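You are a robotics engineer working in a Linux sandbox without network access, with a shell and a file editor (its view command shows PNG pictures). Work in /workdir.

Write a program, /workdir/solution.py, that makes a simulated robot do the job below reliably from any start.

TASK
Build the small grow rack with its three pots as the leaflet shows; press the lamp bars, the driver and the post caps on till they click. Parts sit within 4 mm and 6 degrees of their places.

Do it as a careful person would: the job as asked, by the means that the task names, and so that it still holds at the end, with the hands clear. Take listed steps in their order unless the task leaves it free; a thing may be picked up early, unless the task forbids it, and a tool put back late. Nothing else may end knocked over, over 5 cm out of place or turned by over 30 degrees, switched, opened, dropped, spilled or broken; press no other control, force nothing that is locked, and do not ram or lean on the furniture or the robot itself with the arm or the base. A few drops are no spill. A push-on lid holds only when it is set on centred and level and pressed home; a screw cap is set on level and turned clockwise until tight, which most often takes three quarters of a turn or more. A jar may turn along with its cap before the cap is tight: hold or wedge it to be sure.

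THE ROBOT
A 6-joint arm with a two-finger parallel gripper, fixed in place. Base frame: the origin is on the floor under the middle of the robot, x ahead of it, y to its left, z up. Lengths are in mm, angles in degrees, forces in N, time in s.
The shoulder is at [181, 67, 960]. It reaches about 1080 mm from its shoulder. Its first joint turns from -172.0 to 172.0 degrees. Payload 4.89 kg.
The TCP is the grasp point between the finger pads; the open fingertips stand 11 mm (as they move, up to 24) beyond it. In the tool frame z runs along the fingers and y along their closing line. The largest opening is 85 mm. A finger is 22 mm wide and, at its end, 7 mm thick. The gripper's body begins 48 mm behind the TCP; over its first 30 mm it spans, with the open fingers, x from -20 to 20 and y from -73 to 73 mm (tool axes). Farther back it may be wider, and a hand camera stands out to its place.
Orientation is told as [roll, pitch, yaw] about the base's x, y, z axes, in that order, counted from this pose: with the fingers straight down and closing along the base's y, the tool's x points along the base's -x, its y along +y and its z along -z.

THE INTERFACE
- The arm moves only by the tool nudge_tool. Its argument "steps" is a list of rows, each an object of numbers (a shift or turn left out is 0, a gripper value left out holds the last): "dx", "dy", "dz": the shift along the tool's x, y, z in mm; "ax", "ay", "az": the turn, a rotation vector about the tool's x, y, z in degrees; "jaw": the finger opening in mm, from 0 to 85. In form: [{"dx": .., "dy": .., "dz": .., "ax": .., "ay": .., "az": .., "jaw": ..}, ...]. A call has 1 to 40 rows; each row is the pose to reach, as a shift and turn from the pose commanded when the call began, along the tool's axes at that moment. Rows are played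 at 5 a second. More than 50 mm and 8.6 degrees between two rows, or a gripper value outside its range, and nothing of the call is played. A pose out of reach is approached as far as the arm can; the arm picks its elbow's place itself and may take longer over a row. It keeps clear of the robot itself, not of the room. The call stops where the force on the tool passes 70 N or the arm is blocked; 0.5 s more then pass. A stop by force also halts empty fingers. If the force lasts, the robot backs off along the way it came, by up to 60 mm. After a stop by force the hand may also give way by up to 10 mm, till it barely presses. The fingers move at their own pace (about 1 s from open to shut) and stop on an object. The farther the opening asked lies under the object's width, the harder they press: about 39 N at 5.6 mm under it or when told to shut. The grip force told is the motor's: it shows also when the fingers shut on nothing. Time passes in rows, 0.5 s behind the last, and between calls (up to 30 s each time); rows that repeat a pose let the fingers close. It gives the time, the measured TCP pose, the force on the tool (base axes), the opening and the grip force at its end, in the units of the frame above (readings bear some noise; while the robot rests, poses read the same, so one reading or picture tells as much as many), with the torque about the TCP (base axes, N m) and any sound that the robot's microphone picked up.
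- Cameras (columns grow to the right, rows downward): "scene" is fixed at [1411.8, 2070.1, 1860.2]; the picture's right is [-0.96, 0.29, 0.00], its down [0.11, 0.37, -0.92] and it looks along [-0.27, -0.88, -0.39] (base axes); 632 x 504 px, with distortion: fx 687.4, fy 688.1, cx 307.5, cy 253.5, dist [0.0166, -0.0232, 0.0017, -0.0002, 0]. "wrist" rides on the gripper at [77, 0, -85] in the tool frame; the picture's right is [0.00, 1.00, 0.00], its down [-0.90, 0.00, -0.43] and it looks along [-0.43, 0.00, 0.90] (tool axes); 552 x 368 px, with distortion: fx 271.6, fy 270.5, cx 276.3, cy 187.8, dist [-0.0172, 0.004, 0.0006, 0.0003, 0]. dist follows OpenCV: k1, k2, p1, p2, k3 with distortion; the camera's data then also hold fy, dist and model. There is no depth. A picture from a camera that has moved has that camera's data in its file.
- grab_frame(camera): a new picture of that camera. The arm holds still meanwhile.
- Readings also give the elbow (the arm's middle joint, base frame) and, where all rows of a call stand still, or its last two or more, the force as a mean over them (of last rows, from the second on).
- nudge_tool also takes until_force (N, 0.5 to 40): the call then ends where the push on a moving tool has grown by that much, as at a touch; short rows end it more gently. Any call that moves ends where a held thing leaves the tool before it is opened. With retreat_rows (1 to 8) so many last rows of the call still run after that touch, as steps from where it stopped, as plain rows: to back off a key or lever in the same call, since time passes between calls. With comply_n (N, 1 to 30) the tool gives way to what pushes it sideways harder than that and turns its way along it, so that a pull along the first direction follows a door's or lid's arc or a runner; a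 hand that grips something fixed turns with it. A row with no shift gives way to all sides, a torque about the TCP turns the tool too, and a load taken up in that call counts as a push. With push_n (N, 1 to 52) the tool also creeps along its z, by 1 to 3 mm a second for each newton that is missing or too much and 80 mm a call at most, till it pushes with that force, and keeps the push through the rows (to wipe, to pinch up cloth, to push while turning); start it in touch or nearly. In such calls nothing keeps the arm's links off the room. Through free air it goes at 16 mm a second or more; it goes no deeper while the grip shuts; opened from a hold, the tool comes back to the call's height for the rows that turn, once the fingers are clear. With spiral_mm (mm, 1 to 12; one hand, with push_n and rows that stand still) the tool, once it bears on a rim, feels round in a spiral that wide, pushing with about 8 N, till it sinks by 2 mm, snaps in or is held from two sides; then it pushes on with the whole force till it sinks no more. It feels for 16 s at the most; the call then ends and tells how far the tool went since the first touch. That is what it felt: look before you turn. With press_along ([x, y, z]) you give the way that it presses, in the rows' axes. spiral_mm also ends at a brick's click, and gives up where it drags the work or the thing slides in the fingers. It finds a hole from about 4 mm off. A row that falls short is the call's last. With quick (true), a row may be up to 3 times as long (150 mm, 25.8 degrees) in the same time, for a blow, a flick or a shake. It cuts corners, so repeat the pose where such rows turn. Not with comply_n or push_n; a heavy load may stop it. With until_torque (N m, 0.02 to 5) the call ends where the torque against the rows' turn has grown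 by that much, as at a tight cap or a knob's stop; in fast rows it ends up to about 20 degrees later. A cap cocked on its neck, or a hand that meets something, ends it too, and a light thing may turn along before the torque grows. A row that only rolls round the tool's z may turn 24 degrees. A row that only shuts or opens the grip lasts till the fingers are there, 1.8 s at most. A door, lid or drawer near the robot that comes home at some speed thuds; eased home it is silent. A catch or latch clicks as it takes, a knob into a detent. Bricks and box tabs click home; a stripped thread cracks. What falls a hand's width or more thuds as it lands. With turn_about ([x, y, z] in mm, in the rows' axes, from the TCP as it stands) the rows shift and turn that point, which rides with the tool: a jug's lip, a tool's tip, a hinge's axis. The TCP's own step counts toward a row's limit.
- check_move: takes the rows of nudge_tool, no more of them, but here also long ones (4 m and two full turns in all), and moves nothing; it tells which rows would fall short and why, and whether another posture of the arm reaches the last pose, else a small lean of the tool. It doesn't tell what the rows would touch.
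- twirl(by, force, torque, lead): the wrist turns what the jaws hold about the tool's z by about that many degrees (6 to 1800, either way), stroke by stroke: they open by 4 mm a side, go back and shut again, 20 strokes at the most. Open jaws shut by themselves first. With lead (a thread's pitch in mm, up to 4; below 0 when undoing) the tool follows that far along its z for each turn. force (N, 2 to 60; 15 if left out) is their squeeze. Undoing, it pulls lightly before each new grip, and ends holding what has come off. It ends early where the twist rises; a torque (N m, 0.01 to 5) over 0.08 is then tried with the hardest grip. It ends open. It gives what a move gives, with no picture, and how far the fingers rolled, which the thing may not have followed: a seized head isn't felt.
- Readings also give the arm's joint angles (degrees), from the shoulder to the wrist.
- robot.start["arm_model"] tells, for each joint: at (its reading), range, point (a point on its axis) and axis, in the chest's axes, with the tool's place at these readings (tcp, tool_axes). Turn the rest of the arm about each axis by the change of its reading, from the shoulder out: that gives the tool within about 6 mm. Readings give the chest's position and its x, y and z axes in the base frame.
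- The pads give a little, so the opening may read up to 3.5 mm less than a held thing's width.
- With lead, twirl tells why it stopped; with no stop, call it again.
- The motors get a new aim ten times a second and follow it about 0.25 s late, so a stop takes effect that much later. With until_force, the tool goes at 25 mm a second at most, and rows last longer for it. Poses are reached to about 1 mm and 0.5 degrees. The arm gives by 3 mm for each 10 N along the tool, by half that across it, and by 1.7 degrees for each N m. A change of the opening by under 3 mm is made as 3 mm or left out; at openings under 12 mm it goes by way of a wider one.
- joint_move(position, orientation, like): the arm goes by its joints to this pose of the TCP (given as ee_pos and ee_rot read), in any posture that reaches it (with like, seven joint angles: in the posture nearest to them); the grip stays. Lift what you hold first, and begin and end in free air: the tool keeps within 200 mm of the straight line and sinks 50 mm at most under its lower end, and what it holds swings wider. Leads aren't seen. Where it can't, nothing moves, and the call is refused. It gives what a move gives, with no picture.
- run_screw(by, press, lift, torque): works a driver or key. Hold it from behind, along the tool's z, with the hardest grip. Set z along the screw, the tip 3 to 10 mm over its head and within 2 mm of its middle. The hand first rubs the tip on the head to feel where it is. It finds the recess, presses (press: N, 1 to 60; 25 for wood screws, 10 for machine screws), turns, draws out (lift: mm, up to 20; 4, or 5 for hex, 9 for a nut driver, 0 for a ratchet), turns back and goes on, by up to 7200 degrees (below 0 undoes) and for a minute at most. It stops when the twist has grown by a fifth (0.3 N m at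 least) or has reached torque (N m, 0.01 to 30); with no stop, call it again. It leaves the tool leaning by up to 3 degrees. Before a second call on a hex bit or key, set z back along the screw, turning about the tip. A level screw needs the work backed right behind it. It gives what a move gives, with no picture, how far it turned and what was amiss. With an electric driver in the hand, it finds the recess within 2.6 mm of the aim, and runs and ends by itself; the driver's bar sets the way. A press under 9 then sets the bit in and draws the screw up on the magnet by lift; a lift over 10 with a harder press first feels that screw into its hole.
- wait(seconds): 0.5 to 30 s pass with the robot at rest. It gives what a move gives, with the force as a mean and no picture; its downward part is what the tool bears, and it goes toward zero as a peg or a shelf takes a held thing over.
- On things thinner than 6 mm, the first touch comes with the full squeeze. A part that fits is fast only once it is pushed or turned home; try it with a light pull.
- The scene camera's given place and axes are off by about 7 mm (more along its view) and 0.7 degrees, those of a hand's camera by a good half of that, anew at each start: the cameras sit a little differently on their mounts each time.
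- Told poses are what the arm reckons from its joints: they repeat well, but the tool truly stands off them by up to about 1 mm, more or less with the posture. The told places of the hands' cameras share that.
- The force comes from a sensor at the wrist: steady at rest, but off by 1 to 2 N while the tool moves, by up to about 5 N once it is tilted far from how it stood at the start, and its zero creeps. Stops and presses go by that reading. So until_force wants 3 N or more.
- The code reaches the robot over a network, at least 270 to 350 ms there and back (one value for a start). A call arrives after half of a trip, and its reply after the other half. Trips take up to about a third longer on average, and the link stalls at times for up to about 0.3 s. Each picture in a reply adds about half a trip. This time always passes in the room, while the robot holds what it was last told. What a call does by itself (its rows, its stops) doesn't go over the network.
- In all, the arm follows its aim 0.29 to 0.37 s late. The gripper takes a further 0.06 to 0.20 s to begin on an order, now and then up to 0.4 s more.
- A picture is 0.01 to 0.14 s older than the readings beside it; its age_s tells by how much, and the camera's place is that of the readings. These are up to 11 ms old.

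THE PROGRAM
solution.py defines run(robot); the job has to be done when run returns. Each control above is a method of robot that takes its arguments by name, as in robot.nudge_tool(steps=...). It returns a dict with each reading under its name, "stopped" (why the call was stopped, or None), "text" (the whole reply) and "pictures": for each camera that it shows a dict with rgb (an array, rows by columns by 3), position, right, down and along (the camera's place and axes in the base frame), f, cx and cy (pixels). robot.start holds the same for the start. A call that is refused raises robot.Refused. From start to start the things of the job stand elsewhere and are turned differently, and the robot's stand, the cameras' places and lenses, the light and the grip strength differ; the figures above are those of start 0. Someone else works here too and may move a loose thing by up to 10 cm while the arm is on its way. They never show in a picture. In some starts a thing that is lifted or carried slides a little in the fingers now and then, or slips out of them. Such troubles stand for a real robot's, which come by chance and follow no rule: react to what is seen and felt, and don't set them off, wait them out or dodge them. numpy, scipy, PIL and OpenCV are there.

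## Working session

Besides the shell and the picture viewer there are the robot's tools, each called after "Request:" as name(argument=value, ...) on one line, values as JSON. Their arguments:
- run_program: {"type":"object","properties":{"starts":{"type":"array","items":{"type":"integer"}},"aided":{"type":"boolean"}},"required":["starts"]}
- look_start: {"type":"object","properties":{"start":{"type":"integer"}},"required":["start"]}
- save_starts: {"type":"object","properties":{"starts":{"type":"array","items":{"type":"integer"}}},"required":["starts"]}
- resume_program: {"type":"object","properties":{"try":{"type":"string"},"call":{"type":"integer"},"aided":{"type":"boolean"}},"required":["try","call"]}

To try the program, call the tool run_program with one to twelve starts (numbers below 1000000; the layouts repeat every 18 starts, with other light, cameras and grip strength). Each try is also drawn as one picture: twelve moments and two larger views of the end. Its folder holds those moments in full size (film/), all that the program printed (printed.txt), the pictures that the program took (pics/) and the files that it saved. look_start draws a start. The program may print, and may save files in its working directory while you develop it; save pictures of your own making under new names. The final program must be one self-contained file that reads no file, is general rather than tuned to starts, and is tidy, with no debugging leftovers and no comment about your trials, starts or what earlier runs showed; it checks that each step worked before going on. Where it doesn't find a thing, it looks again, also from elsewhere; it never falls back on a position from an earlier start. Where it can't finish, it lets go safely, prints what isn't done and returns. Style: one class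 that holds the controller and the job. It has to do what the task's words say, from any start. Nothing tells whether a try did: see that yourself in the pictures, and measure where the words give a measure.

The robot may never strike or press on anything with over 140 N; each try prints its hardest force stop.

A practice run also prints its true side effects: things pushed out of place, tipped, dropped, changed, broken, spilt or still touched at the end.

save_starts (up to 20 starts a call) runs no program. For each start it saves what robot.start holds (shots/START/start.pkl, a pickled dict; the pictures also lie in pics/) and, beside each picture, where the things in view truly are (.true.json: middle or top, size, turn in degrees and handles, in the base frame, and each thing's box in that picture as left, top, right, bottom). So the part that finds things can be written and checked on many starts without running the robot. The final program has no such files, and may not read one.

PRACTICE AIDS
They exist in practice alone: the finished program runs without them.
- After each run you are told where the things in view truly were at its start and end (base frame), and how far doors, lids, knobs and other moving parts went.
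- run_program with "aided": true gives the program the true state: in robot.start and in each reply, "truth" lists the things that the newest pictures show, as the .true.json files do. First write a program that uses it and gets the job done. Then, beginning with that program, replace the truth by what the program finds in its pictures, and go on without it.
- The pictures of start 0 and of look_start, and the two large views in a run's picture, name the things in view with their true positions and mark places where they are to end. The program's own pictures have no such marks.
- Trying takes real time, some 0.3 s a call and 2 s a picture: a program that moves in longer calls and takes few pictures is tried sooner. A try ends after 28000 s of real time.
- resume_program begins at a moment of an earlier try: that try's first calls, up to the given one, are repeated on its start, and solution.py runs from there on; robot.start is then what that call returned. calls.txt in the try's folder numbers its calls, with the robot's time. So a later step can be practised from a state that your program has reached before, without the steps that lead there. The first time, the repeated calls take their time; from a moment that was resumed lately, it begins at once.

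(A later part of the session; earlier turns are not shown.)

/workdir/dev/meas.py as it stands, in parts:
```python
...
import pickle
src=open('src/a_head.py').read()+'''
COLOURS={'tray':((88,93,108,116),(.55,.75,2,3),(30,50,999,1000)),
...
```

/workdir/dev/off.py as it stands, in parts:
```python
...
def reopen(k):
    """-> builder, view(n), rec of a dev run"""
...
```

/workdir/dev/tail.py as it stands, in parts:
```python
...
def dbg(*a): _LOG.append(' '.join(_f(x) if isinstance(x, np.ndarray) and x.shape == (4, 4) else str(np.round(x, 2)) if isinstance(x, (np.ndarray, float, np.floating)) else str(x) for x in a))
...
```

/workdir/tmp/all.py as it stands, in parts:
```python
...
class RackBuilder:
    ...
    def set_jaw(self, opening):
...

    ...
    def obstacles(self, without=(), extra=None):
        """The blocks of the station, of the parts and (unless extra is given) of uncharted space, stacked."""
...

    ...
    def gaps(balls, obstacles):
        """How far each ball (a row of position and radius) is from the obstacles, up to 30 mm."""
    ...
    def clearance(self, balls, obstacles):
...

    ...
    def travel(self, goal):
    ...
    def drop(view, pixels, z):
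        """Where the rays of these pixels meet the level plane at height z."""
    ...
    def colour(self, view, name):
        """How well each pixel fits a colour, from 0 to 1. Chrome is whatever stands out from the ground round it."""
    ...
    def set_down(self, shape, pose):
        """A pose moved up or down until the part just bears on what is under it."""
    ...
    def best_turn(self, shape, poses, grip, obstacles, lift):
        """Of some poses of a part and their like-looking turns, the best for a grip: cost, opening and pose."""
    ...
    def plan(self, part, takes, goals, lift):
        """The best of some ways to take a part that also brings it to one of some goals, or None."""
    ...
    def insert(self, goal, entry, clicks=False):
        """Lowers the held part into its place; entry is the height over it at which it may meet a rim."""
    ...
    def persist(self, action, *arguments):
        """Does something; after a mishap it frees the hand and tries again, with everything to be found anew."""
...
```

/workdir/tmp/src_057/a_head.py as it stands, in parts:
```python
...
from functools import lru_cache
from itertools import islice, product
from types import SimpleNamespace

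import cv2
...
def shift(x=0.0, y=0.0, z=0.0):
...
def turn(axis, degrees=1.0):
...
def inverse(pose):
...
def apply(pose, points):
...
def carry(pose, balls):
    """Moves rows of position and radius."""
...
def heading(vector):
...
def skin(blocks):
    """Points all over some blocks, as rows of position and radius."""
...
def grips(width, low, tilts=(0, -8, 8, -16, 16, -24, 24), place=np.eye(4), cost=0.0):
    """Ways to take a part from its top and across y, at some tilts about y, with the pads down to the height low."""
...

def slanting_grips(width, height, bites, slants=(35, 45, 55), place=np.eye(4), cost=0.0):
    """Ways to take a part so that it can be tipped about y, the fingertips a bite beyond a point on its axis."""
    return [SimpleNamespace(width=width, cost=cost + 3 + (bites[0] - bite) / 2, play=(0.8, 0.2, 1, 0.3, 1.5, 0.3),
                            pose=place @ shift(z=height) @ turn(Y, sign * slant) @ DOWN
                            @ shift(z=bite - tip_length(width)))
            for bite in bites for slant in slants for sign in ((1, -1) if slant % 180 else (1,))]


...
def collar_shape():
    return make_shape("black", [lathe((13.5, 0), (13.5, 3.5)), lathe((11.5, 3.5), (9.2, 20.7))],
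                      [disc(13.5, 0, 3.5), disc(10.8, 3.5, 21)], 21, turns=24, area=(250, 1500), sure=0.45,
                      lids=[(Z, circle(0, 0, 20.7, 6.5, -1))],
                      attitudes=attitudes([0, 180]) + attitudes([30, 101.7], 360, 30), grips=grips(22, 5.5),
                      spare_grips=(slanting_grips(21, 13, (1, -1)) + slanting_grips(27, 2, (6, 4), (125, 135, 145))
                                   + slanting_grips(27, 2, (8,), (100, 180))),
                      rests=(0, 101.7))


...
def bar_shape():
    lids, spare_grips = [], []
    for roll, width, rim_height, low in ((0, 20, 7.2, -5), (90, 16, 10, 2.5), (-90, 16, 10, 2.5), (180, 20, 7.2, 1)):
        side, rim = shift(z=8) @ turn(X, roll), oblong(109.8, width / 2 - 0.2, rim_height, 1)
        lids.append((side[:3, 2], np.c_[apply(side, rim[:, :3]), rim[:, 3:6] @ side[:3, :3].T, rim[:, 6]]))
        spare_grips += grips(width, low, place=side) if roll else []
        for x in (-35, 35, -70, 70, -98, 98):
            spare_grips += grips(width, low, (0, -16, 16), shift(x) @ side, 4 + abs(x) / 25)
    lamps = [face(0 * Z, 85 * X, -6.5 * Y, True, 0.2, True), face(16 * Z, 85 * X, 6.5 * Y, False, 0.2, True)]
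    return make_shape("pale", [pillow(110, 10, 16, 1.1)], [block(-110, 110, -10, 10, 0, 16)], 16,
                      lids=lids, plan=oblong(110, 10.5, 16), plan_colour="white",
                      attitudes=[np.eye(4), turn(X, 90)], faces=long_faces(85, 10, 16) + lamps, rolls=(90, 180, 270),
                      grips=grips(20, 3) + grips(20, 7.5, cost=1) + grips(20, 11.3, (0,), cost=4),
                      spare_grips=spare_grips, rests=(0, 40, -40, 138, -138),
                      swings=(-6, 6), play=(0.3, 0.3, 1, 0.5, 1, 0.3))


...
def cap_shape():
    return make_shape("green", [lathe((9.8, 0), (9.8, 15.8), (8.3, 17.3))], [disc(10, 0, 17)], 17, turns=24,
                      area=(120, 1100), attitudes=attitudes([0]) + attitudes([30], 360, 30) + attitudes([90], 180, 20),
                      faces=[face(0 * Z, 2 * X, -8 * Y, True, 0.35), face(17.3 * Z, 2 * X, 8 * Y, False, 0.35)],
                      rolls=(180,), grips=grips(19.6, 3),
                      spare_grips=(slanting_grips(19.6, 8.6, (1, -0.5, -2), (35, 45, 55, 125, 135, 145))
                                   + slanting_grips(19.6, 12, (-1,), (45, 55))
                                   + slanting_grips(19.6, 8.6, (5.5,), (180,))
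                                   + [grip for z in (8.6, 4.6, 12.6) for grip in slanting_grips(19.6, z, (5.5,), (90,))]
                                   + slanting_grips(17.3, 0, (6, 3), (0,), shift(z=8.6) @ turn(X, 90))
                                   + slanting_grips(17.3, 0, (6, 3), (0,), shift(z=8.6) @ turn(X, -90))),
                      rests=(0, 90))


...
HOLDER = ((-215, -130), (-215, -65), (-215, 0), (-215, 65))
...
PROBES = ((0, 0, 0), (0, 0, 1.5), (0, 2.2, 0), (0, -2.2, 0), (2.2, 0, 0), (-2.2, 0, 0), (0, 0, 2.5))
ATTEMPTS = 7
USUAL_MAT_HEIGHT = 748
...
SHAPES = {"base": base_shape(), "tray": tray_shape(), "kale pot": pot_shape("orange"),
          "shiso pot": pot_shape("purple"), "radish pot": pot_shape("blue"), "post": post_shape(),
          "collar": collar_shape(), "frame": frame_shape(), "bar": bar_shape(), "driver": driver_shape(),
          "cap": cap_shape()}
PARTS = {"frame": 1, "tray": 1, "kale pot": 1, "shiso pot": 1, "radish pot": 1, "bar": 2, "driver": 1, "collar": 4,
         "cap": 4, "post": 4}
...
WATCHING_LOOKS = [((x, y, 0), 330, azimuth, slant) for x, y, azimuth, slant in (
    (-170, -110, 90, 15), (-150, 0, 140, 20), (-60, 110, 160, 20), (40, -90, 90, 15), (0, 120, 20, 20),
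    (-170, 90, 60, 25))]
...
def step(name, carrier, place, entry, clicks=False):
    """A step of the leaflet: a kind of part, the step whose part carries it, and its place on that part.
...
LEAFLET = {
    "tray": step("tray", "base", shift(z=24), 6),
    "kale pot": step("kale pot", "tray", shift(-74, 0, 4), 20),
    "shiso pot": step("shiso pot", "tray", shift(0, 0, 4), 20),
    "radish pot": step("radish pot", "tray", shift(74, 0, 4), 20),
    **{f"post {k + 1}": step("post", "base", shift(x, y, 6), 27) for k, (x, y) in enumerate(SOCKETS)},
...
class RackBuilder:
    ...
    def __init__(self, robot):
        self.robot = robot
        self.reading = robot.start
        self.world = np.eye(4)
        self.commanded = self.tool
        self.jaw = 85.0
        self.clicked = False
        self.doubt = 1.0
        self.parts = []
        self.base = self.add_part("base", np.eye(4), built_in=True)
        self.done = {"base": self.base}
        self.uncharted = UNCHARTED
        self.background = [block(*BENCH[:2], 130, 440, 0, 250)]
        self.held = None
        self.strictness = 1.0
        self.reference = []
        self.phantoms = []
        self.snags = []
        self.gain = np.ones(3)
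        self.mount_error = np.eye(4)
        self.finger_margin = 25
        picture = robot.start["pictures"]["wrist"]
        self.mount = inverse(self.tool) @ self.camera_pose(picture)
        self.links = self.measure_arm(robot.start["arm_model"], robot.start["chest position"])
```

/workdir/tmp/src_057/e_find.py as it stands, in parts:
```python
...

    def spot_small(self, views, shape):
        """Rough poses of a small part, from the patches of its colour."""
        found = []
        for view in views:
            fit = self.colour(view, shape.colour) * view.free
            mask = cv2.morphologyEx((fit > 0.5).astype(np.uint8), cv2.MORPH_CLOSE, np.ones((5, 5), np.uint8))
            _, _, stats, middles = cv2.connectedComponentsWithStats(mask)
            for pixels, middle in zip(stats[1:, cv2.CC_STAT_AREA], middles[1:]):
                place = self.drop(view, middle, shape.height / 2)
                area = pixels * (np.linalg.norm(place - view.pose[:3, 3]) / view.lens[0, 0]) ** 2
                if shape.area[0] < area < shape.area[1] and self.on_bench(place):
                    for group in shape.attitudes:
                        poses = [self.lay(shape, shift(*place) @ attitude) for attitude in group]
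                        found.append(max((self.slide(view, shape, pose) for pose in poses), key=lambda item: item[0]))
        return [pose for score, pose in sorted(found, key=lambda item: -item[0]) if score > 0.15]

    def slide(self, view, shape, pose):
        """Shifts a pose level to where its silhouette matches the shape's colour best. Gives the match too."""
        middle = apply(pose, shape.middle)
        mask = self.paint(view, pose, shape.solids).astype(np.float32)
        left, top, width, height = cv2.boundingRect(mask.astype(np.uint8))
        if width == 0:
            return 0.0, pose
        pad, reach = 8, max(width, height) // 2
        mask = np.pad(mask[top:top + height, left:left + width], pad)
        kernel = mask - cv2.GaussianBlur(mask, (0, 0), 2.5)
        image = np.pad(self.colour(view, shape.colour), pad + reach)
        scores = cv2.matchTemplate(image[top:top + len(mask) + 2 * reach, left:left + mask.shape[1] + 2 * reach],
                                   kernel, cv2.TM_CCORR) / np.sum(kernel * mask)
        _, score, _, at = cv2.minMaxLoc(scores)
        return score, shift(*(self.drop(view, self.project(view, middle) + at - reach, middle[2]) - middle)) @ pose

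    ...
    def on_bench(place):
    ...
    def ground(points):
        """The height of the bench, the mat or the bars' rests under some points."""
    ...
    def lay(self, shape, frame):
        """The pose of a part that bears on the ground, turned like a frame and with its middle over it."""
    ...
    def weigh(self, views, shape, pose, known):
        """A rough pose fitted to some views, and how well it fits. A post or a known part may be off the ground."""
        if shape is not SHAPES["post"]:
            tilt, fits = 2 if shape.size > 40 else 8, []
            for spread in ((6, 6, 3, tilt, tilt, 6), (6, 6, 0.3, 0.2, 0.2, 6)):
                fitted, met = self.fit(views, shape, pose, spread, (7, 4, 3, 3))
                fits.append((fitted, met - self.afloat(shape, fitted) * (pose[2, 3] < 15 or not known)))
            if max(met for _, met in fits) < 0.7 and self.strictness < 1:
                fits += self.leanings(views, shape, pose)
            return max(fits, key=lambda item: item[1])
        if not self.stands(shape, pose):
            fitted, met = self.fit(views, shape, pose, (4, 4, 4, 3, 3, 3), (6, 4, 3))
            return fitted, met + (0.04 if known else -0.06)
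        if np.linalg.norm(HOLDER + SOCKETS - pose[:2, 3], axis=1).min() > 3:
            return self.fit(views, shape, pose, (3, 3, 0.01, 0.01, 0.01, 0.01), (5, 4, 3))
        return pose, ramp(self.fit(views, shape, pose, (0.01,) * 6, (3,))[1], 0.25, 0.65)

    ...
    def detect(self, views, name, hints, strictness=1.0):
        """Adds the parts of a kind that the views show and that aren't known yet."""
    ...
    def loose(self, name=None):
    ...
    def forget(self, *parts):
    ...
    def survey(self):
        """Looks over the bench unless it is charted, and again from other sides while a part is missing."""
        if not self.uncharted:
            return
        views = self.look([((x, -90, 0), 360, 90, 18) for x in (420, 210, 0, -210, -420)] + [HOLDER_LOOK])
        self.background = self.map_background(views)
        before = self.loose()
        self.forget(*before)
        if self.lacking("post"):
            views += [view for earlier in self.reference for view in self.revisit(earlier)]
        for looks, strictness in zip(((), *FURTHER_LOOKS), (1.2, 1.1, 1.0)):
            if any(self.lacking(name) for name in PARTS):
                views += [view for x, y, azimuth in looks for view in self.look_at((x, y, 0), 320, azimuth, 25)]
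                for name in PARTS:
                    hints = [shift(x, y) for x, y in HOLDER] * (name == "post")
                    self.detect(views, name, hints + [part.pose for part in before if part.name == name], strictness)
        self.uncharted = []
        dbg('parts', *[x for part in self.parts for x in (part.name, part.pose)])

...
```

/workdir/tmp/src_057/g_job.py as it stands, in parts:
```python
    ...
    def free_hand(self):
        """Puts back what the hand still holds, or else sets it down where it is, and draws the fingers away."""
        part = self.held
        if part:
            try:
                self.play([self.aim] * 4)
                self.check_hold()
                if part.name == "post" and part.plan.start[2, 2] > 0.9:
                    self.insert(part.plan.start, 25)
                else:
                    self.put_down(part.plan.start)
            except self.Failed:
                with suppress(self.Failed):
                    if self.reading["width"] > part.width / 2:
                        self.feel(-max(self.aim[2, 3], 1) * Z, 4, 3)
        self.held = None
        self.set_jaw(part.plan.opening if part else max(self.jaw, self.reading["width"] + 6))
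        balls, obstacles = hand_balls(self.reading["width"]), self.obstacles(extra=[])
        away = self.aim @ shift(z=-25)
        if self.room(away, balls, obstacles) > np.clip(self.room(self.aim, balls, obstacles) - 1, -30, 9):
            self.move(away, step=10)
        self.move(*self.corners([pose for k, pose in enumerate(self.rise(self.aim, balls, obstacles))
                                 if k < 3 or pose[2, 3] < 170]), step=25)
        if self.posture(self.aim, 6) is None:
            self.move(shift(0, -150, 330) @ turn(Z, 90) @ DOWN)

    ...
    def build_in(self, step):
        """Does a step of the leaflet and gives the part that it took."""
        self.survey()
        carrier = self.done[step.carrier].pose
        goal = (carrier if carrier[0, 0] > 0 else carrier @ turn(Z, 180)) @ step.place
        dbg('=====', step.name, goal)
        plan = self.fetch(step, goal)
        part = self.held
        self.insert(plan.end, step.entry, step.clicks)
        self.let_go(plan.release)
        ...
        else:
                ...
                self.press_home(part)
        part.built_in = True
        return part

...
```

View /workdir/tmp/sheet.png

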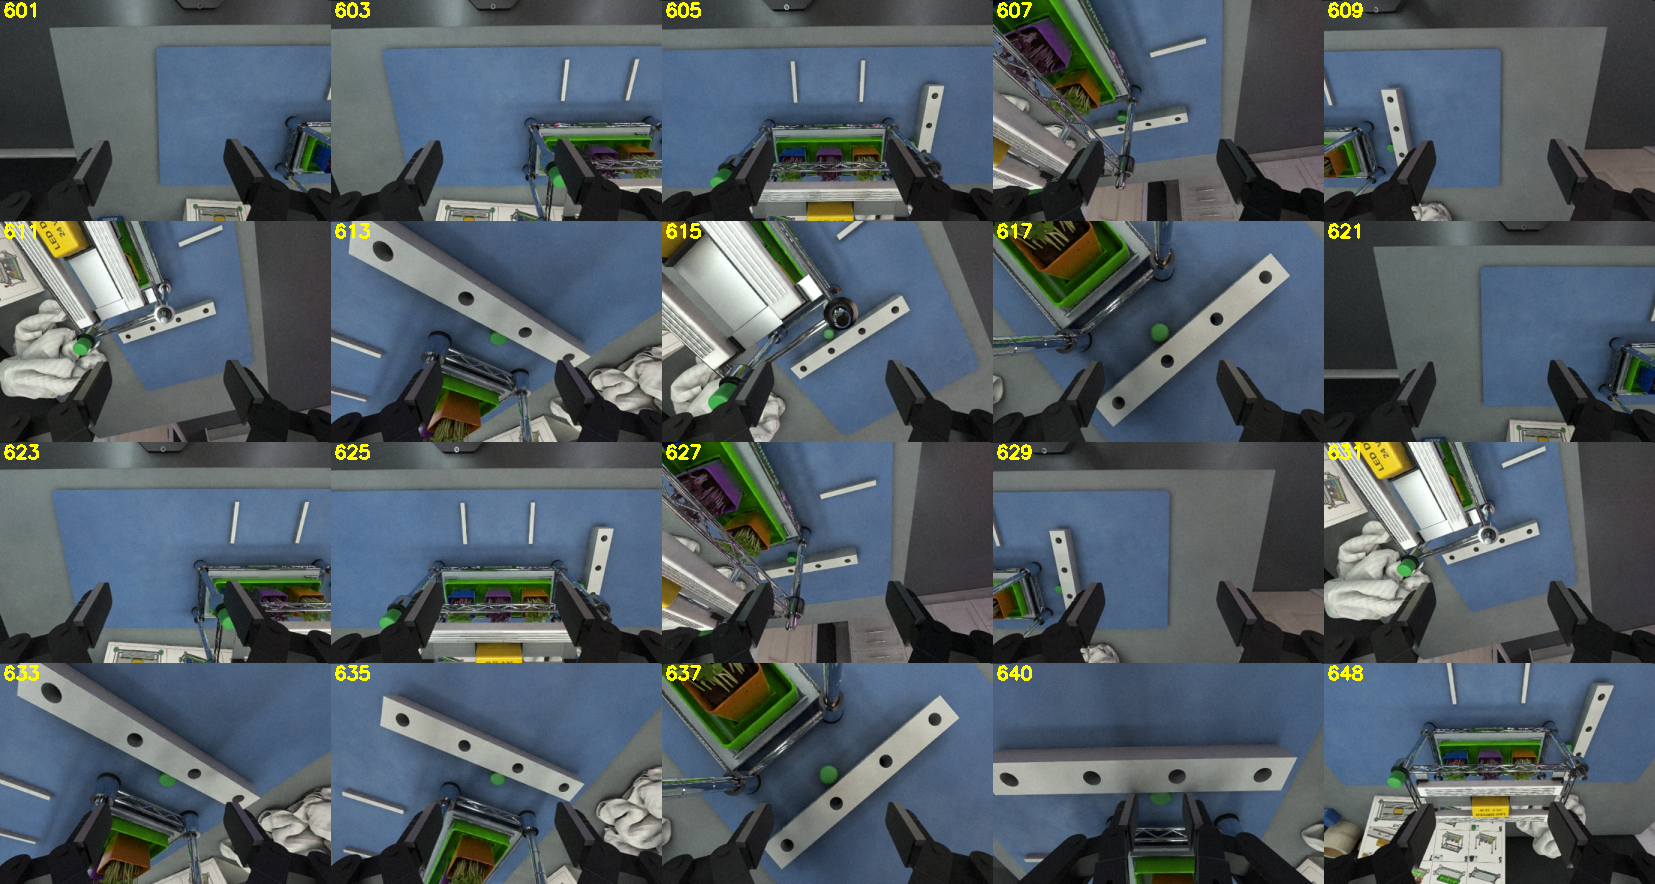

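```bash
cd /workdir && python3 - <<'E'
p='src/a_head.py'; s=open(p).read()
s=s.replace('''                                   + slanting_grips(17.3, 0, (6, 3), (0,), shift(z=8.6) @ turn(X, 90))
''','''                                   + [grip for x in (-4.5, 4.5) for grip in grips(19.6, 3, place=shift(x), cost=3)]
                                   + slanting_grips(17.3, 0, (6, 3), (0,), shift(z=8.6) @ turn(X, 90))
''')
open(p,'w').write(s)
E
cat > dev/touchmap.py <<'E'
exec(open('/workdir/dev/off.py').read())
# dev/touchmap.py RUN name count seed
b,view,R=reopen(sys.argv[1]); name=sys.argv[2]; S=SHAPES[name]; rng=np.random.default_rng(int(sys.argv[4]))
view(max(R['views'])); b.parts=[p for p in b.parts if p.built_in]
if name=='collar': b.parts=[p for p in b.parts if p.name in('base','tray','post','collar') or 'pot' in p.name]
if name=='driver': b.parts=[p for p in b.parts if p.name not in('driver','cap')]
ob=b.obstacles(); res=[]
while len(res)<int(sys.argv[3]):
    x,y=rng.uniform(-260,260),rng.uniform(-200,90); a=rng.uniform(0,360); d=apply(turn(Z,a),X); P=shift(x,y)@turn(Z,rng.uniform(0,360))
    sk=S.skin[S.skin[:,2]>3]
    free=lambda P:b.clearance(carry(P,sk),ob)>0.5 and b.set_down(S,P)[2,3]==0
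    if not free(P): continue
    for k in range(100):
        if not free(shift(*d)@P): break
        P=shift(*d)@P
    else: continue
    if b.clearance(carry(P,sk),ob)>2: continue
    r='X'
    for st in (1,.88,.76,.64):
        b.strictness=st
        ok=lambda gs:any(b.best_turn(S,[P],g,ob,20)[0]<np.inf for g in gs)
        if ok(S.grips+[g for g in S.spare_grips if g.slant<61]): r=st; break
    res.append((r,int(P[0,3]),int(P[1,3]),int(heading(P[:3,0])%180)))
print(name,len(res),[r for r in res if r[0]!=1])
E
export OMP_NUM_THREADS=1 OPENBLAS_NUM_THREADS=1; (python3 dev/touchmap.py 052_start121 cap 120 1 > tmp/a.txt & (python3 dev/touchmap.py 052_start121 driver 80 1; python3 dev/touchmap.py 052_start121 collar 60 1)> tmp/b.txt; wait); cat tmp/a.txt tmp/b.txt
```

```text
cap 120 [(0.88, -189, 79, 41), (0.88, -189, 23, 103), ('X', -65, 74, 69), (0.88, -189, 33, 48), ('X', -13, 74, 106), (0.76, -147, 39, 87), (0.76, -188, -38, 47), (0.64, -189, 46, 130), (0.88, 111, -74, 166), ('X', 67, 74, 118), (0.76, -189, -85, 29), (0.64, -189, -38, 57), ('X', 20, 74, 16), ('X', -8, 74, 165), (0.64, -189, -66, 118), (0.64, -189, 38, 139), ('X', -20, 73, 20), ('X', 23, 74, 54), ('X', 39, 75, 140), ('X', -189, -45, 116), (0.64, -189, -46, 79), (0.76, 147, -35, 65), (0.88, -107, -75, 168), (0.76, 108, -74, 67), (0.64, 114, -74, 140), (0.64, -189, 60, 106), ('X', 23, 74, 19), (0.76, -116, -74, 79), (0.88, 147, 42, 25), ('X', -9, 74, 144), (0.64, -147, 38, 81), ('X', 50, 74, 178), (0.64, -189, 73, 100), ('X', -132, 84, 142), (0.88, -147, -41, 45)]
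driver 80 [(0.88, -154, 19, 87), (0.88, -175, -106, 107), ('X', 39, 80, 178), (0.64, -165, 19, 59)]
collar 60 [(0.88, -185, 31, 103), (0.76, -185, 38, 130), (0.88, -186, -90, 29), (0.76, -185, -68, 118), (0.88, -185, 37, 139)]
```

```bash
cd /workdir && python3 - <<'E'
p='src/a_head.py'; s=open(p).read()
s=s.replace('''                                   + [grip for x in (-4.5, 4.5) for grip in grips(19.6, 3, place=shift(x), cost=3)]
''','''                                   + off_centre_grips(19.6, 3, (-4, 4, -7.5, 7.5))
''')
s=s.replace('''def slanting_grips(''','''def off_centre_grips(width, low, offsets, tilts=(0, -8, 8, -16, 16, -24, 24), place=np.eye(4)):
    """Ways to take a part whose middle can't be got at, the farther along x the dearer."""
    return [grip for k, x in enumerate(offsets) for sign in (-1, 1)
            for grip in grips(width, low, tilts, shift(sign * x) @ place, 5.4 + 1.4 * k)]


def slanting_grips(''',1).replace('(-4, 4, -7.5, 7.5)','(4, 7.5)')
s=s.replace('''        spare_grips += grips(width, low, place=side) if roll else []
        for x in (-35, 35, -70, 70, -98, 98):
            spare_grips += grips(width, low, (0, -16, 16), shift(x) @ side, 4 + abs(x) / 25)
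''','''        spare_grips += grips(width, low, place=side) if roll else []
        spare_grips += off_centre_grips(width, low, (35, 70, 98), (0, -16, 16), side)
''')
s=s.replace('''                                   + slanting_grips(27, 2, (8,), (100, 180))),''','''                                   + slanting_grips(27, 2, (8,), (100, 180)) + off_centre_grips(22, 5.5, (4,))),''')
open(p,'w').write(s)
E
export OMP_NUM_THREADS=1 OPENBLAS_NUM_THREADS=1; (python3 dev/touchmap.py 052_start121 cap 120 1 > tmp/a.txt & (python3 dev/touchmap.py 052_start121 collar 60 1)> tmp/b.txt; wait); cat tmp/a.txt tmp/b.txt
```

```text
cap 120 [('X', -65, 74, 69), (0.88, -189, 33, 48), ('X', -13, 74, 106), (0.88, -189, 46, 130), ('X', 67, 74, 118), ('X', 20, 74, 16), ('X', -8, 74, 165), (0.88, -189, -66, 118), (0.88, -189, 38, 139), ('X', -20, 73, 20), ('X', 23, 74, 54), ('X', 39, 75, 140), (0.88, -189, -45, 116), (0.88, -189, -46, 79), ('X', 23, 74, 19), ('X', -9, 74, 144), ('X', 50, 74, 178), (0.88, -189, 73, 100)]
collar 60 []
```

```bash
cd /workdir && cat dev/job_drop2.py; python3 - <<'E'
p='src/e_find.py'; s=open(p).read()
a=s.index('        found = []\n        for view in views:\n            fit = self.colour(view, shape.colour) * view.free'); b=s.index('    def slide(self')
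s=s[:a]+'''        found, obstacles = [], self.obstacles(self.loose(), [])
        for view in views:
            fit = self.colour(view, shape.colour) * view.free
            mask = cv2.morphologyEx((fit > 0.5).astype(np.uint8), cv2.MORPH_CLOSE, np.ones((5, 5), np.uint8))
            _, _, stats, middles = cv2.connectedComponentsWithStats(mask)
            for pixels, middle in zip(stats[1:, cv2.CC_STAT_AREA], middles[1:]):
                for level in self.levels(view, middle, obstacles) if pixels > 20 else ():
                    place = self.drop(view, middle, level + shape.height / 2)
                    area = pixels * (np.linalg.norm(place - view.pose[:3, 3]) / view.lens[0, 0]) ** 2
                    for group in shape.attitudes if shape.area[0] < area < shape.area[1] else ():
                        poses = (shift(z=level) @ self.lay(shape, shift(*place) @ attitude) for attitude in group)
                        if self.on_bench(place):
                            found.append(max((self.slide(view, shape, pose) for pose in poses), key=itemgetter(0)))
        return [pose for score, pose in sorted(found, key=itemgetter(0), reverse=True) if score > 0.15]

    def levels(self, view, pixel, obstacles):
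        """The heights that a thing seen at a pixel may lie on: the ground and, after a mishap, the rack behind it."""
        ray = self.drop(view, pixel, np.arange(200, 20, -2)[:, None])
        ray = ray[(abs(ray[:, :2]) < (150, 77)).all(1) & (self.strictness < 1)]
        hits = ray[self.gaps(np.pad(ray, ((0, 0), (0, 1))), obstacles) < 1] if len(ray) else ray
        return [0, *hits[:1, 2]]

'''+s[b:]
s=s.replace('''            tilt, fits = 2 if shape.size > 40 else 8, []
''','''            tilt, fits = 2 if shape.size > 40 else 8, []
            grounded = pose[2, 3] - self.set_down(shape, pose)[2, 3] < 15
''').replace('''(pose[2, 3] < 15 or not known)))''','grounded))')
s=s.replace('''how well it fits. A post or a known part may be off the ground."""''','''how well it fits. It is known if such a part has been there."""''')
s=s.replace('''        before = self.loose()
        self.forget(*before)
''','''        hints = [(part.name, part.pose) for part in self.loose()] + self.landings
        hints += [("post", shift(x, y)) for x, y in HOLDER]
        self.forget(*self.loose())
''').replace('''                    hints = [shift(x, y) for x, y in HOLDER] * (name == "post")
                    self.detect(views, name, hints + [part.pose for part in before if part.name == name], strictness)
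''','''                    self.detect(views, name, [pose for other, pose in hints if other == name], strictness)
''').replace('''        hints = [(part.name, part.pose) for part in self.loose()] + self.landings
        hints += [("post", shift(x, y)) for x, y in HOLDER]
''','''        hints = [("post", shift(x, y)) for x, y in HOLDER] + [(part.name, part.pose) for part in self.loose()]
        hints += self.landings
''')
open(p,'w').write(s)
p='src/a_head.py'; s=open(p).read()
s=s.replace("from itertools import islice, product\n","from itertools import islice, product\nfrom operator import itemgetter\n").replace("        self.phantoms = []\n","        self.phantoms = []\n        self.landings = []\n")
open(p,'w').write(s)
p='src/g_job.py'; s=open(p).read()
s=s.replace('''        part = self.held
        self.insert(plan.end, step.entry, step.clicks)''','''        part = self.held
        self.landings = [(step.name, shift(z=z) @ plan.end) for z in (0, step.entry)]
        self.insert(plan.end, step.entry, step.clicks)''').replace('''        part.built_in = True
''','''        part.built_in, self.landings = True, []
''')
open(p,'w').write(s)
E
grep -n 'key=lambda item\|key=lambda option' src/*.py
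```

```text
DROP = {'post': 0.0, 'collar': 0.25, 'cap': 0.3, 'bar': 0.6, 'driver': 0.9, 'frame': 0.0, 'tray': 0.0, 'kale pot': 0.3, 'shiso pot': 0.3, 'radish pot': 0.3}
def job(b, rec):
    rng = np.random.default_rng(int(rec.start['pictures']['wrist']['rgb'].sum()) + SALT)
    travel, pick, state = b.travel, b.pick, dict(armed=False, step=None)
    def pick2(part, plan):
        pick(part, plan)
        state['armed'] = state['step'] != len(b.done) and plan.end[2, 3] > 4 and angle(plan.end[:3, 2], Z) < 5 and rng.random() < DROP[part.name]
        if plan.end[2, 3] > 4 and angle(plan.end[:3, 2], Z) < 5: state['step'] = len(b.done)
    def travel2(goal):
        if not (b.held and state['armed']): return travel(goal)
        state['armed'] = False
        route = b.find_route(goal)
        if route is None: return travel(goal)
        poses, start = [], b.aim
        for stop in route:
            poses += b.between(start, stop, 30) + [stop]; start = stop
        k = min(int(rng.integers(4, 10)), len(poses) - 3)
        poses = poses[:k + 3]
        steps = [inverse(b.aim) @ pose for pose in poses]
        rows = [dict(zip(("dx", "dy", "dz", "ax", "ay", "az", "jaw"), map(float, (*s[:3, 3], *rotation_vector(s), 0 if i < k else b.held.width + 10)))) for i, s in enumerate(steps)]
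        b.note(b.robot.nudge_tool(steps=rows)); b.commanded = inverse(b.world) @ b.tool; b.jaw = b.held.width + 10
        dbg('DROPPED', b.held.name, poses[k] @ b.held.grip)
        b.play([b.aim]); b.set_jaw(0)
        raise b.Failed(f'drop {b.held.name}')
    b.pick, b.travel = pick2, travel2
    b.build()
SALT = 1
src/e_find.py:153:        dbg('candidates', *[x for f in sorted(fits, key=lambda item: -item[1])[:most // 6 + 2] for x in f])
src/e_find.py:154:        return sorted(fits, key=lambda item: -item[1])
src/e_find.py:166:            return max(fits, key=lambda item: item[1])
src/f_handle.py:84:        part.grip = max([(0.25, part.grip), *options], key=lambda option: option[0])[1]
```

```bash
cd /workdir && python3 - <<'E'
p='src/e_find.py'; s=open(p).read()
a=s.index('    def spot_small(self'); b=s.index('    def levels(self')
s=s[:a]+'''    def spot_small(self, views, shape):
        """Rough poses of a small part, from the patches of its colour."""
        found = []
        for view in views:
            for (place, level), group in product(self.patches(view, shape), shape.attitudes):
                poses = [shift(z=level) @ self.lay(shape, shift(*place) @ attitude) for attitude in group]
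                found.append(max((self.slide(view, shape, pose) for pose in poses), key=itemgetter(0)))
        return [pose for score, pose in sorted(found, key=itemgetter(0), reverse=True) if score > 0.15]

    def patches(self, view, shape):
        """Where the patches of a small part's colour and size may lie, each with the height of what is under it."""
        fit, obstacles = self.colour(view, shape.colour) * view.free, self.obstacles(self.loose(), [])
        mask = cv2.morphologyEx((fit > 0.5).astype(np.uint8), cv2.MORPH_CLOSE, np.ones((5, 5), np.uint8))
        _, _, stats, middles = cv2.connectedComponentsWithStats(mask)
        for pixels, middle in zip(stats[1:, cv2.CC_STAT_AREA], middles[1:]):
            for level in self.levels(view, middle, obstacles) if self.landings else [0]:
                place = self.drop(view, middle, level + shape.height / 2)
                area = pixels * (np.linalg.norm(place - view.pose[:3, 3]) / view.lens[0, 0]) ** 2
                if shape.area[0] < area < shape.area[1] and self.on_bench(place):
                    yield place, level

'''+s[b:]
a=s.index('    def levels(self'); b=s.index('    def slide(self')
s=s[:a]+'''    def levels(self, view, pixel, obstacles):
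        """The heights that a fallen thing seen at a pixel may lie on: the ground's, and the rack's behind it."""
        ray = self.drop(view, pixel, np.arange(200, 20, -2)[:, None])
        hits = (self.gaps(np.pad(ray, ((0, 0), (0, 1))), obstacles) < 1) & (abs(ray[:, :2]) < (150, 77)).all(1)
        return [0, *ray[hits][:1, 2]]

'''+s[b:]
s=s.replace("return sorted(fits, key=lambda item: -item[1])","return sorted(fits, key=itemgetter(1), reverse=True)").replace("max(fits, key=lambda item: item[1])","max(fits, key=itemgetter(1))")
open(p,'w').write(s)
p='src/f_handle.py'; s=open(p).read()
s=s.replace("key=lambda option: option[0])[1]","key=itemgetter(0))[1]")
open(p,'w').write(s)
E
cat > dev/job_over.py <<'E'
DROP = {'post': 0.0, 'collar': 0.25, 'cap': 0.5, 'bar': 0.5, 'driver': 0.8, 'frame': 0.0, 'tray': 0.6, 'kale pot': 0.25, 'shiso pot': 0.25, 'radish pot': 0.25}
def job(b, rec):
    """drops parts over or near their places; goes on after a failed step"""
    rng = np.random.default_rng(int(rec.start['pictures']['wrist']['rgb'].sum()) + SALT)
    insert, state = b.insert, dict(armed=False)
    def insert2(goal, entry, clicks=False):
        if state['armed']:
            state['armed'] = False; part = b.held
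            off = np.zeros(3) if rng.random() < 0.35 else np.array([*rng.uniform(-20, 20, 2), rng.uniform(0, 25)])
            if part.name in ('cap', 'collar') and off.any(): off[:2] += -goal[:2, 3] * rng.uniform(0, 0.6)
            b.travel(shift(*off) @ shift(z=entry + 25) @ goal @ inverse(part.grip))
            b.set_jaw(part.width + 8); b.set_jaw(0)
            dbg('DROPPED', part.name, b.tool @ part.grip); state['d'] = off.round().tolist()
            raise b.Failed(f'drop {part.name}')
        return insert(goal, entry, clicks)
    b.insert = insert2
    import io, contextlib
    out = []
    with contextlib.redirect_stdout(io.StringIO()):
        b.persist(b.calibrate)
        for label, step in LEAFLET.items():
            if label in ("tray", "post 1", "frame"):
                with suppress(*b.MISHAPS): b.persist(b.tidy)
            if label == "post 1": b.reference = b.persist(b.look, WATCHING_LOOKS)
            state['armed'] = armed = rng.random() < DROP[step.name]
            try:
                b.done[label] = b.persist(b.build_in, step)
                if armed: out.append(f"{label}{state['d']} ok{round((1 - b.strictness) / .06)}")
            except b.MISHAPS as e:
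                out.append(f"{label}{state.get('d')} FAIL {e}"); dbg('GIVEUP'); b.landings = []
                PARTS[step.name] -= 1
                if step.name in ('tray', 'post', 'frame'): break
    print('; '.join(out))
SALT = 1
E
sed -i 's/ATTEMPTS = 7/ATTEMPTS = 7/' src/a_head.py; dev/build.sh dev/job_over.py
```

```text
(no output)
```

Request:
run_program(starts=[137,131,139,132])

```text
start 137: the program ran to its end; ended at 3810 s after 1605 calls; force stops 0; side effects: none; picture: runs/058_start137/film.png
truly, at the start (base frame, mm): drip tray middle [448.0, -652.0, 756.0], turned 111.0 degrees; kale pot middle [622.0, -573.0, 780.0], turned -138.0 degrees; shiso pot middle [495.0, -445.0, 780.0], turned -135.0 degrees; radish pot middle [546.0, -506.0, 780.0], turned -89.0 degrees; chrome post middle [852.0, -95.0, 835.0], turned -135.0 degrees; tapered collar middle [489.0, -349.0, 758.0], turned -77.0 degrees; chrome post middle [898.0, -141.0, 835.0], turned -135.0 degrees; tapered collar middle [582.0, -368.0, 758.0], turned 27.0 degrees; chrome post middle [944.0, -187.0, 835.0], turned -135.0 degrees; tapered collar middle [602.0, -444.0, 758.0], turned -135.0 degrees; chrome post middle [990.0, -233.0, 835.0], turned -135.0 degrees; tapered collar middle [645.0, -486.0, 758.0], turned -135.0 degrees; lamp frame middle [1059.0, -4.0, 760.0], turned -118.0 degrees; lamp bar middle [700.0, -247.0, 763.0], turned -135.0 degrees; lamp bar middle [634.0, -157.0, 748.0], turned 44.0 degrees; clip-on driver middle [693.0, -537.0, 762.0], turned -45.0 degrees
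truly, at the end (base frame, mm): drip tray middle [792.0, -338.0, 782.0], turned -135.0 degrees; kale pot middle [844.0, -288.0, 808.0], turned -136.0 degrees; shiso pot middle [791.0, -338.0, 808.0], turned 135.0 degrees; radish pot middle [741.0, -391.0, 808.0], turned -136.0 degrees; chrome post middle [844.0, -200.0, 841.0], turned -129.0 degrees; chrome post middle [653.0, -391.0, 841.0], turned -134.0 degrees; chrome post middle [931.0, -288.0, 841.0], turned -128.0 degrees; lamp frame middle [793.0, -340.0, 906.0], turned 45.0 degrees; lamp bar middle [716.0, -270.0, 756.0], turned -135.0 degrees; lamp bar middle [767.0, -314.0, 920.0], turned 45.0 degrees; clip-on driver middle [793.0, -340.0, 926.0], turned 45.0 degrees; post cap middle [653.0, -391.0, 926.0], turned 69.0 degrees; post cap middle [740.0, -479.0, 926.0], turned -137.0 degrees; rack work board middle [753.0, -301.0, 756.0], turned -135.0 degrees
tray[0.0, 0.0, 0.0] ok1; kale pot[-9.0, 0.0, 18.0] ok1; collar 3[87.0, -47.0, 1.0] ok1; bar 1[-12.0, 4.0, 0.0] FAIL the arm fell short of a pose; bar 2[0.0, 0.0, 0.0] ok1; driver[-4.0, -9.0, 4.0] ok3; cap 2[0.0, 0.0, 0.0] ok1; cap 3[9.0, -13.0, 5.0] ok4; cap 4[9.0, -13.0, 5.0] FAIL no cap is to be seen

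start 131: the program ran to its end; ended at 2515 s after 1064 calls; force stops 0; side effects: rack cap is still touched; picture: runs/058_start131/film.png
truly, at the start (base frame, mm): drip tray middle [340.0, -549.0, 756.0], turned -21.0 degrees; kale pot middle [532.0, -487.0, 780.0], turned 178.0 degrees; shiso pot middle [389.0, -339.0, 780.0], turned -135.0 degrees; radish pot middle [452.0, -403.0, 780.0], turned -132.0 degrees; chrome post middle [746.0, 10.0, 835.0], turned -135.0 degrees; tapered collar middle [411.0, -253.0, 758.0], turned -135.0 degrees; chrome post middle [792.0, -36.0, 835.0], turned -135.0 degrees; tapered collar middle [454.0, -296.0, 758.0], turned -135.0 degrees; chrome post middle [838.0, -81.0, 835.0], turned -135.0 degrees; tapered collar middle [496.0, -338.0, 758.0], turned -135.0 degrees; chrome post middle [884.0, -127.0, 835.0], turned -135.0 degrees; tapered collar middle [524.0, -376.0, 758.0], turned -70.0 degrees; lamp frame middle [908.0, 97.0, 760.0], turned 47.0 degrees; lamp bar middle [594.0, -142.0, 763.0], turned -135.0 degrees; lamp bar middle [444.0, -114.0, 750.0], turned 46.0 degrees; clip-on driver middle [587.0, -431.0, 762.0], turned -45.0 degrees
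truly, at the end (base frame, mm): drip tray middle [686.0, -234.0, 782.0], turned 45.0 degrees; kale pot middle [738.0, -182.0, 808.0], turned 135.0 degrees; shiso pot middle [686.0, -234.0, 808.0], turned 134.0 degrees; radish pot middle [635.0, -286.0, 808.0], turned 135.0 degrees; chrome post middle [738.0, -94.0, 841.0], turned -135.0 degrees; chrome post middle [547.0, -285.0, 841.0], turned -135.0 degrees; chrome post middle [825.0, -182.0, 841.0], turned -135.0 degrees; chrome post middle [634.0, -373.0, 841.0], turned -135.0 degrees; lamp frame middle [686.0, -233.0, 906.0], turned 45.0 degrees; lamp bar middle [711.0, -258.0, 920.0], turned -135.0 degrees; lamp bar middle [660.0, -185.0, 851.0], turned -146.0 degrees; clip-on driver middle [686.0, -233.0, 926.0], turned -135.0 degrees; post cap middle [826.0, -182.0, 926.0], turned -29.0 degrees; post cap middle [547.0, -284.0, 926.0], turned -17.0 degrees
bar 2[-18.0, 6.0, 15.0] FAIL the bar isn't where it was seen; driver[0.0, 0.0, 0.0] ok1; cap 1[-33.0, -22.0, 0.0] ok2; cap 2[-31.0, 19.0, 12.0] ok1; cap 3[79.0, -21.0, 19.0] ok1; cap 4[79.0, -21.0, 19.0] FAIL no cap is to be seen

start 139: the program ran to its end; ended at 2365 s after 970 calls; force stops 0; side effects: none; picture: runs/058_start139/film.png
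truly, at the start (base frame, mm): drip tray middle [346.0, -580.0, 758.0], turned -45.0 degrees; kale pot middle [481.0, -573.0, 780.0], turned -138.0 degrees; shiso pot middle [354.0, -445.0, 780.0], turned -135.0 degrees; radish pot middle [417.0, -509.0, 780.0], turned -132.0 degrees; chrome post middle [711.0, -95.0, 835.0], turned -135.0 degrees; tapered collar middle [365.0, -342.0, 758.0], turned -124.0 degrees; chrome post middle [757.0, -141.0, 835.0], turned -135.0 degrees; tapered collar middle [465.0, -370.0, 758.0], turned -34.0 degrees; chrome post middle [803.0, -187.0, 835.0], turned -135.0 degrees; tapered collar middle [461.0, -444.0, 758.0], turned -135.0 degrees; chrome post middle [849.0, -233.0, 835.0], turned -135.0 degrees; tapered collar middle [503.0, -486.0, 758.0], turned -135.0 degrees; lamp frame middle [909.0, -52.0, 760.0], turned 148.0 degrees; lamp bar middle [559.0, -247.0, 763.0], turned -135.0 degrees; lamp bar middle [520.0, -209.0, 763.0], turned -135.0 degrees; clip-on driver middle [552.0, -537.0, 762.0], turned -45.0 degrees
truly, at the end (base frame, mm): drip tray middle [650.0, -339.0, 782.0], turned 45.0 degrees; kale pot middle [700.0, -286.0, 808.0], turned -135.0 degrees; shiso pot middle [648.0, -339.0, 808.0], turned -44.0 degrees; radish pot middle [598.0, -391.0, 808.0], turned -45.0 degrees; chrome post middle [702.0, -200.0, 841.0], turned -135.0 degrees; tapered collar middle [702.0, -201.0, 901.0], turned -96.0 degrees; chrome post middle [511.0, -391.0, 841.0], turned -135.0 degrees; chrome post middle [790.0, -288.0, 841.0], turned -135.0 degrees; tapered collar middle [790.0, -288.0, 901.0], turned -119.0 degrees; lamp frame middle [651.0, -339.0, 906.0], turned -135.0 degrees; lamp bar middle [676.0, -365.0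, 920.0], turned -135.0 degrees; lamp bar middle [625.0, -314.0, 920.0], turned -135.0 degrees; clip-on driver middle [651.0, -339.0, 926.0], turned -135.0 degrees; post cap middle [694.0, -401.0, 756.0], turned 120.0 degrees; post cap middle [512.0, -391.0, 926.0], turned -142.0 degrees; post cap middle [790.0, -288.0, 926.0], turned 35.0 degrees
tray[-3.0, -4.0, 14.0] ok1; shiso pot[19.0, 1.0, 8.0] ok1; collar 4[49.0, 31.0, 3.0] ok2; bar 1[8.0, 11.0, 23.0] ok1; cap 1[0.0, 0.0, 0.0] ok1; cap 2[-45.0, 13.0, 23.0] ok1; cap 3[11.0, 13.0, 21.0] ok1; cap 4[11.0, 13.0, 21.0] FAIL no place to look from

start 132: the program ran to its end; ended at 2168 s after 914 calls; force stops 0; side effects: none; picture: runs/058_start132/film.png
truly, at the start (base frame, mm): drip tray middle [263.0, -628.0, 758.0], turned -47.0 degrees; kale pot middle [376.0, -600.0, 780.0], turned -151.0 degrees; shiso pot middle [248.0, -397.0, 780.0], turned -65.0 degrees; radish pot middle [327.0, -472.0, 780.0], turned -41.0 degrees; chrome post middle [640.0, -95.0, 835.0], turned -135.0 degrees; tapered collar middle [311.0, -325.0, 758.0], turned -27.0 degrees; chrome post middle [686.0, -141.0, 835.0], turned -135.0 degrees; tapered collar middle [187.0, -433.0, 758.0], turned -152.0 degrees; chrome post middle [732.0, -187.0, 835.0], turned -135.0 degrees; tapered collar middle [357.0, -531.0, 758.0], turned 29.0 degrees; chrome post middle [778.0, -233.0, 835.0], turned -135.0 degrees; tapered collar middle [286.0, -518.0, 758.0], turned -135.0 degrees; lamp frame middle [816.0, 23.0, 760.0], turned -74.0 degrees; lamp bar middle [488.0, -247.0, 763.0], turned -135.0 degrees; lamp bar middle [454.0, -116.0, 750.0], turned -136.0 degrees; clip-on driver middle [481.0, -537.0,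 762.0], turned -45.0 degrees
truly, at the end (base frame, mm): drip tray middle [581.0, -341.0, 782.0], turned 45.0 degrees; kale pot middle [632.0, -289.0, 808.0], turned -135.0 degrees; shiso pot middle [580.0, -342.0, 808.0], turned 45.0 degrees; radish pot middle [528.0, -392.0, 808.0], turned 45.0 degrees; chrome post middle [631.0, -200.0, 841.0], turned -135.0 degrees; chrome post middle [441.0, -391.0, 841.0], turned -135.0 degrees; tapered collar middle [631.0, -200.0, 901.0], turned -149.0 degrees; chrome post middle [719.0, -288.0, 841.0], turned -135.0 degrees; tapered collar middle [528.0, -479.0, 901.0], turned 31.0 degrees; chrome post middle [528.0, -479.0, 841.0], turned -135.0 degrees; tapered collar middle [720.0, -288.0, 901.0], turned -131.0 degrees; lamp frame middle [580.0, -340.0, 906.0], turned -135.0 degrees; lamp bar middle [605.0, -365.0, 920.0], turned -135.0 degrees; lamp bar middle [554.0, -314.0, 920.0], turned -135.0 degrees; clip-on driver middle [580.0, -340.0, 926.0], turned -135.0 degrees; post cap middle [441.0, -391.0, 926.0], turned -92.0 degrees
bar 2[0.0, 0.0, 0.0] ok1; driver[0.0, 0.0, 0.0] ok1; cap 1[0.0, 0.0, 0.0] ok1; cap 2[-35.0, 16.0, 1.0] ok1; cap 3[20.0, 16.0, 23.0] ok1; cap 4[20.0, 16.0, 23.0] FAIL the cap can't be taken
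```

```bash
cd /workdir && for s in 137 131 139 132; do echo == $s; grep -E '^(DROPPED|TROUBLE|GIVEUP|INSPECT (cap|bar|driver)|===== (cap|bar))' runs/058_start$s/log.txt | awk '/===== bar/{f=1} f' | grep -v '=====' | cut -c1-90 | sed 's/INSPECT/I/; s/TROUBLE/T/; s/DROPPED/D/; s/\.[0-9]//g' | uniq -c | sed 's/^ *1 //; s/^ *//' | tr '\n' ';'; echo; done
```

```text
== 137
I bar [0 -129 6|0 -0 -0];D bar [-11 38 195|-0 0 180];T drop bar;I bar [1 38 170|-1 0 179];T the arm fell short of a pose;I bar [1 38 167|-2 -2 178];T the bar doesn't sit in its place;I bar [0 36 166|-1 -2 179];T the arm fell short of a pose;I bar [0 35 167|-1 -2 179];T the bar hasn't clicked;I bar [0 36 166|-1 -2 180];T the bar hasn't clicked;I bar [0 35 167|-1 -2 179];T the arm fell short of a pose;GIVEUP;I bar [0 34 167|-0 -2 179];D bar [0 -37 194|-0 0 -180];T drop bar;I bar [-16 -241 -7|-0 0 178];I driver [209 71 -0|0 0 90];D driver [-4 -9 198|0 0 -0];T drop driver;I driver [46 154 -8|-0 0 22];T the driver doesn't sit in its place;I driver [0 -2 166|-12 -0 -0];T the driver doesn't sit in its place;I driver [0 -1 167|-11 -0 -0];I cap [155 -184 0|-0 0 1];I cap [300 -218 -0|-0 -0 -0];D cap [135 -63 204|0 0 90];T drop cap;I cap [134 -60 174|23 17 -22];I cap [-169 -99 -0|-0 -0 2];D cap [-125 47 209|-0 -0 89];T drop cap;I cap [-159 -161 0|-0 -0 6];T the arm fell short of a pose;I cap [-160 -163 0|-0 -0 1];T the arm fell short of a pose;I cap [-160 -166 -0|-0 0 0];T the arm fell short of a pose;I cap [-161 -168 0|0 -0 2];T the cap isn't where it was seen;6 T no cap is to be seen;GIVEUP;
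== 131
I bar [-0 -129 6|0 0 -0];I bar [86 -247 1|89 0 1];I bar [251 -104 -0|0 -0 120];D bar [-18 -30 209|-0 -0 179];T drop bar;2 T no bar is to be seen;T the bar isn't where it was seen;T no bar is to be seen;2 T the bar isn't where it was seen;GIVEUP;I driver [209 70 0|0 0 90];D driver [0 -1 195|0 -0 0];T drop driver;I driver [-0 -0 165|-0 0 0];I cap [155 -124 -0|-0 -0 0];D cap [102 39 205|-0 -0 90];T drop cap;T the cap isn't where it was seen;I cap [102 39 180|0 -0 -1];I cap [154 -184 -0|0 0 -0];D cap [103 -43 216|-0 0 90];T drop cap;I cap [-30 -183 -0|0 -0 -0];I cap [-182 -129 -0|-0 0 2];D cap [-56 41 223|-0 0 90];T drop cap;I cap [-57 42 180|0 0 2];2 T the cap isn't where it was seen;T no cap is to be seen;3 T the cap isn't where it was seen;T no cap is to be seen;GIVEUP;
== 139
I bar [-0 -133 6|-0 -0 2];D bar [7 48 217|0 0 179];T drop bar;I bar [7 47 170|-1 0 -178];I bar [-0 -184 6|0 -0 -0];I driver [210 68 -0|-0 -0 90];I cap [154 -151 -0|-0 0 0];D cap [134 62 205|0 -0 90];T drop cap;I cap [135 61 170|0 1 -1];I cap [252 -223 -0|0 0 0];D cap [89 -48 228|-0 -0 89];T drop cap;I cap [89 -115 -0|-0 -0 -0];I cap [-176 -38 -0|-0 0 -0];D cap [-124 75 225|-0 -0 90];T drop cap;I cap [-192 -212 -0|0 0 -0];T the cap isn't where it was seen;6 T no place to look from;GIVEUP;
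== 132
I bar [-0 -130 7|0 -0 -0];I bar [-69 -238 1|89 -0 -0];I bar [-289 -99 0|-0 -0 91];D bar [-0 -36 194|-0 -0 -179];T drop bar;I bar [-0 -35 165|-0 -0 -180];I driver [210 69 -0|0 -0 90];D driver [0 -0 194|0 0 -0];T drop driver;I driver [0 -5 167|-14 -0 2];I cap [199 -9 -0|-0 -0 0];D cap [135 62 205|0 -0 90];T drop cap;I cap [135 62 170|0 -0 -1];I cap [161 -140 -0|-0 0 2];D cap [99 -46 205|-0 -0 89];T drop cap;I cap [98 -187 0|0 -0 1];I cap [-155 -124 -0|-0 0 -1];D cap [-115 78 227|0 0 89];T drop cap;I cap [-122 -168 0|0 -0 30];T the cap isn't where it was seen;I cap [-116 78 0|-0 -0 0];T the cap can't be taken;I cap [-118 79 15|-167 -7 -72];T the cap can't be taken;I cap [-117 79 15|-172 -8 -71];T the cap can't be taken;I cap [-116 78 -0|-0 -0 -0];T the cap can't be taken;I cap [-116 78 1|-3 -4 0];T the cap can't be taken;I cap [-117 79 16|178 -3 0];T the cap can't be taken;GIVEUP;
```

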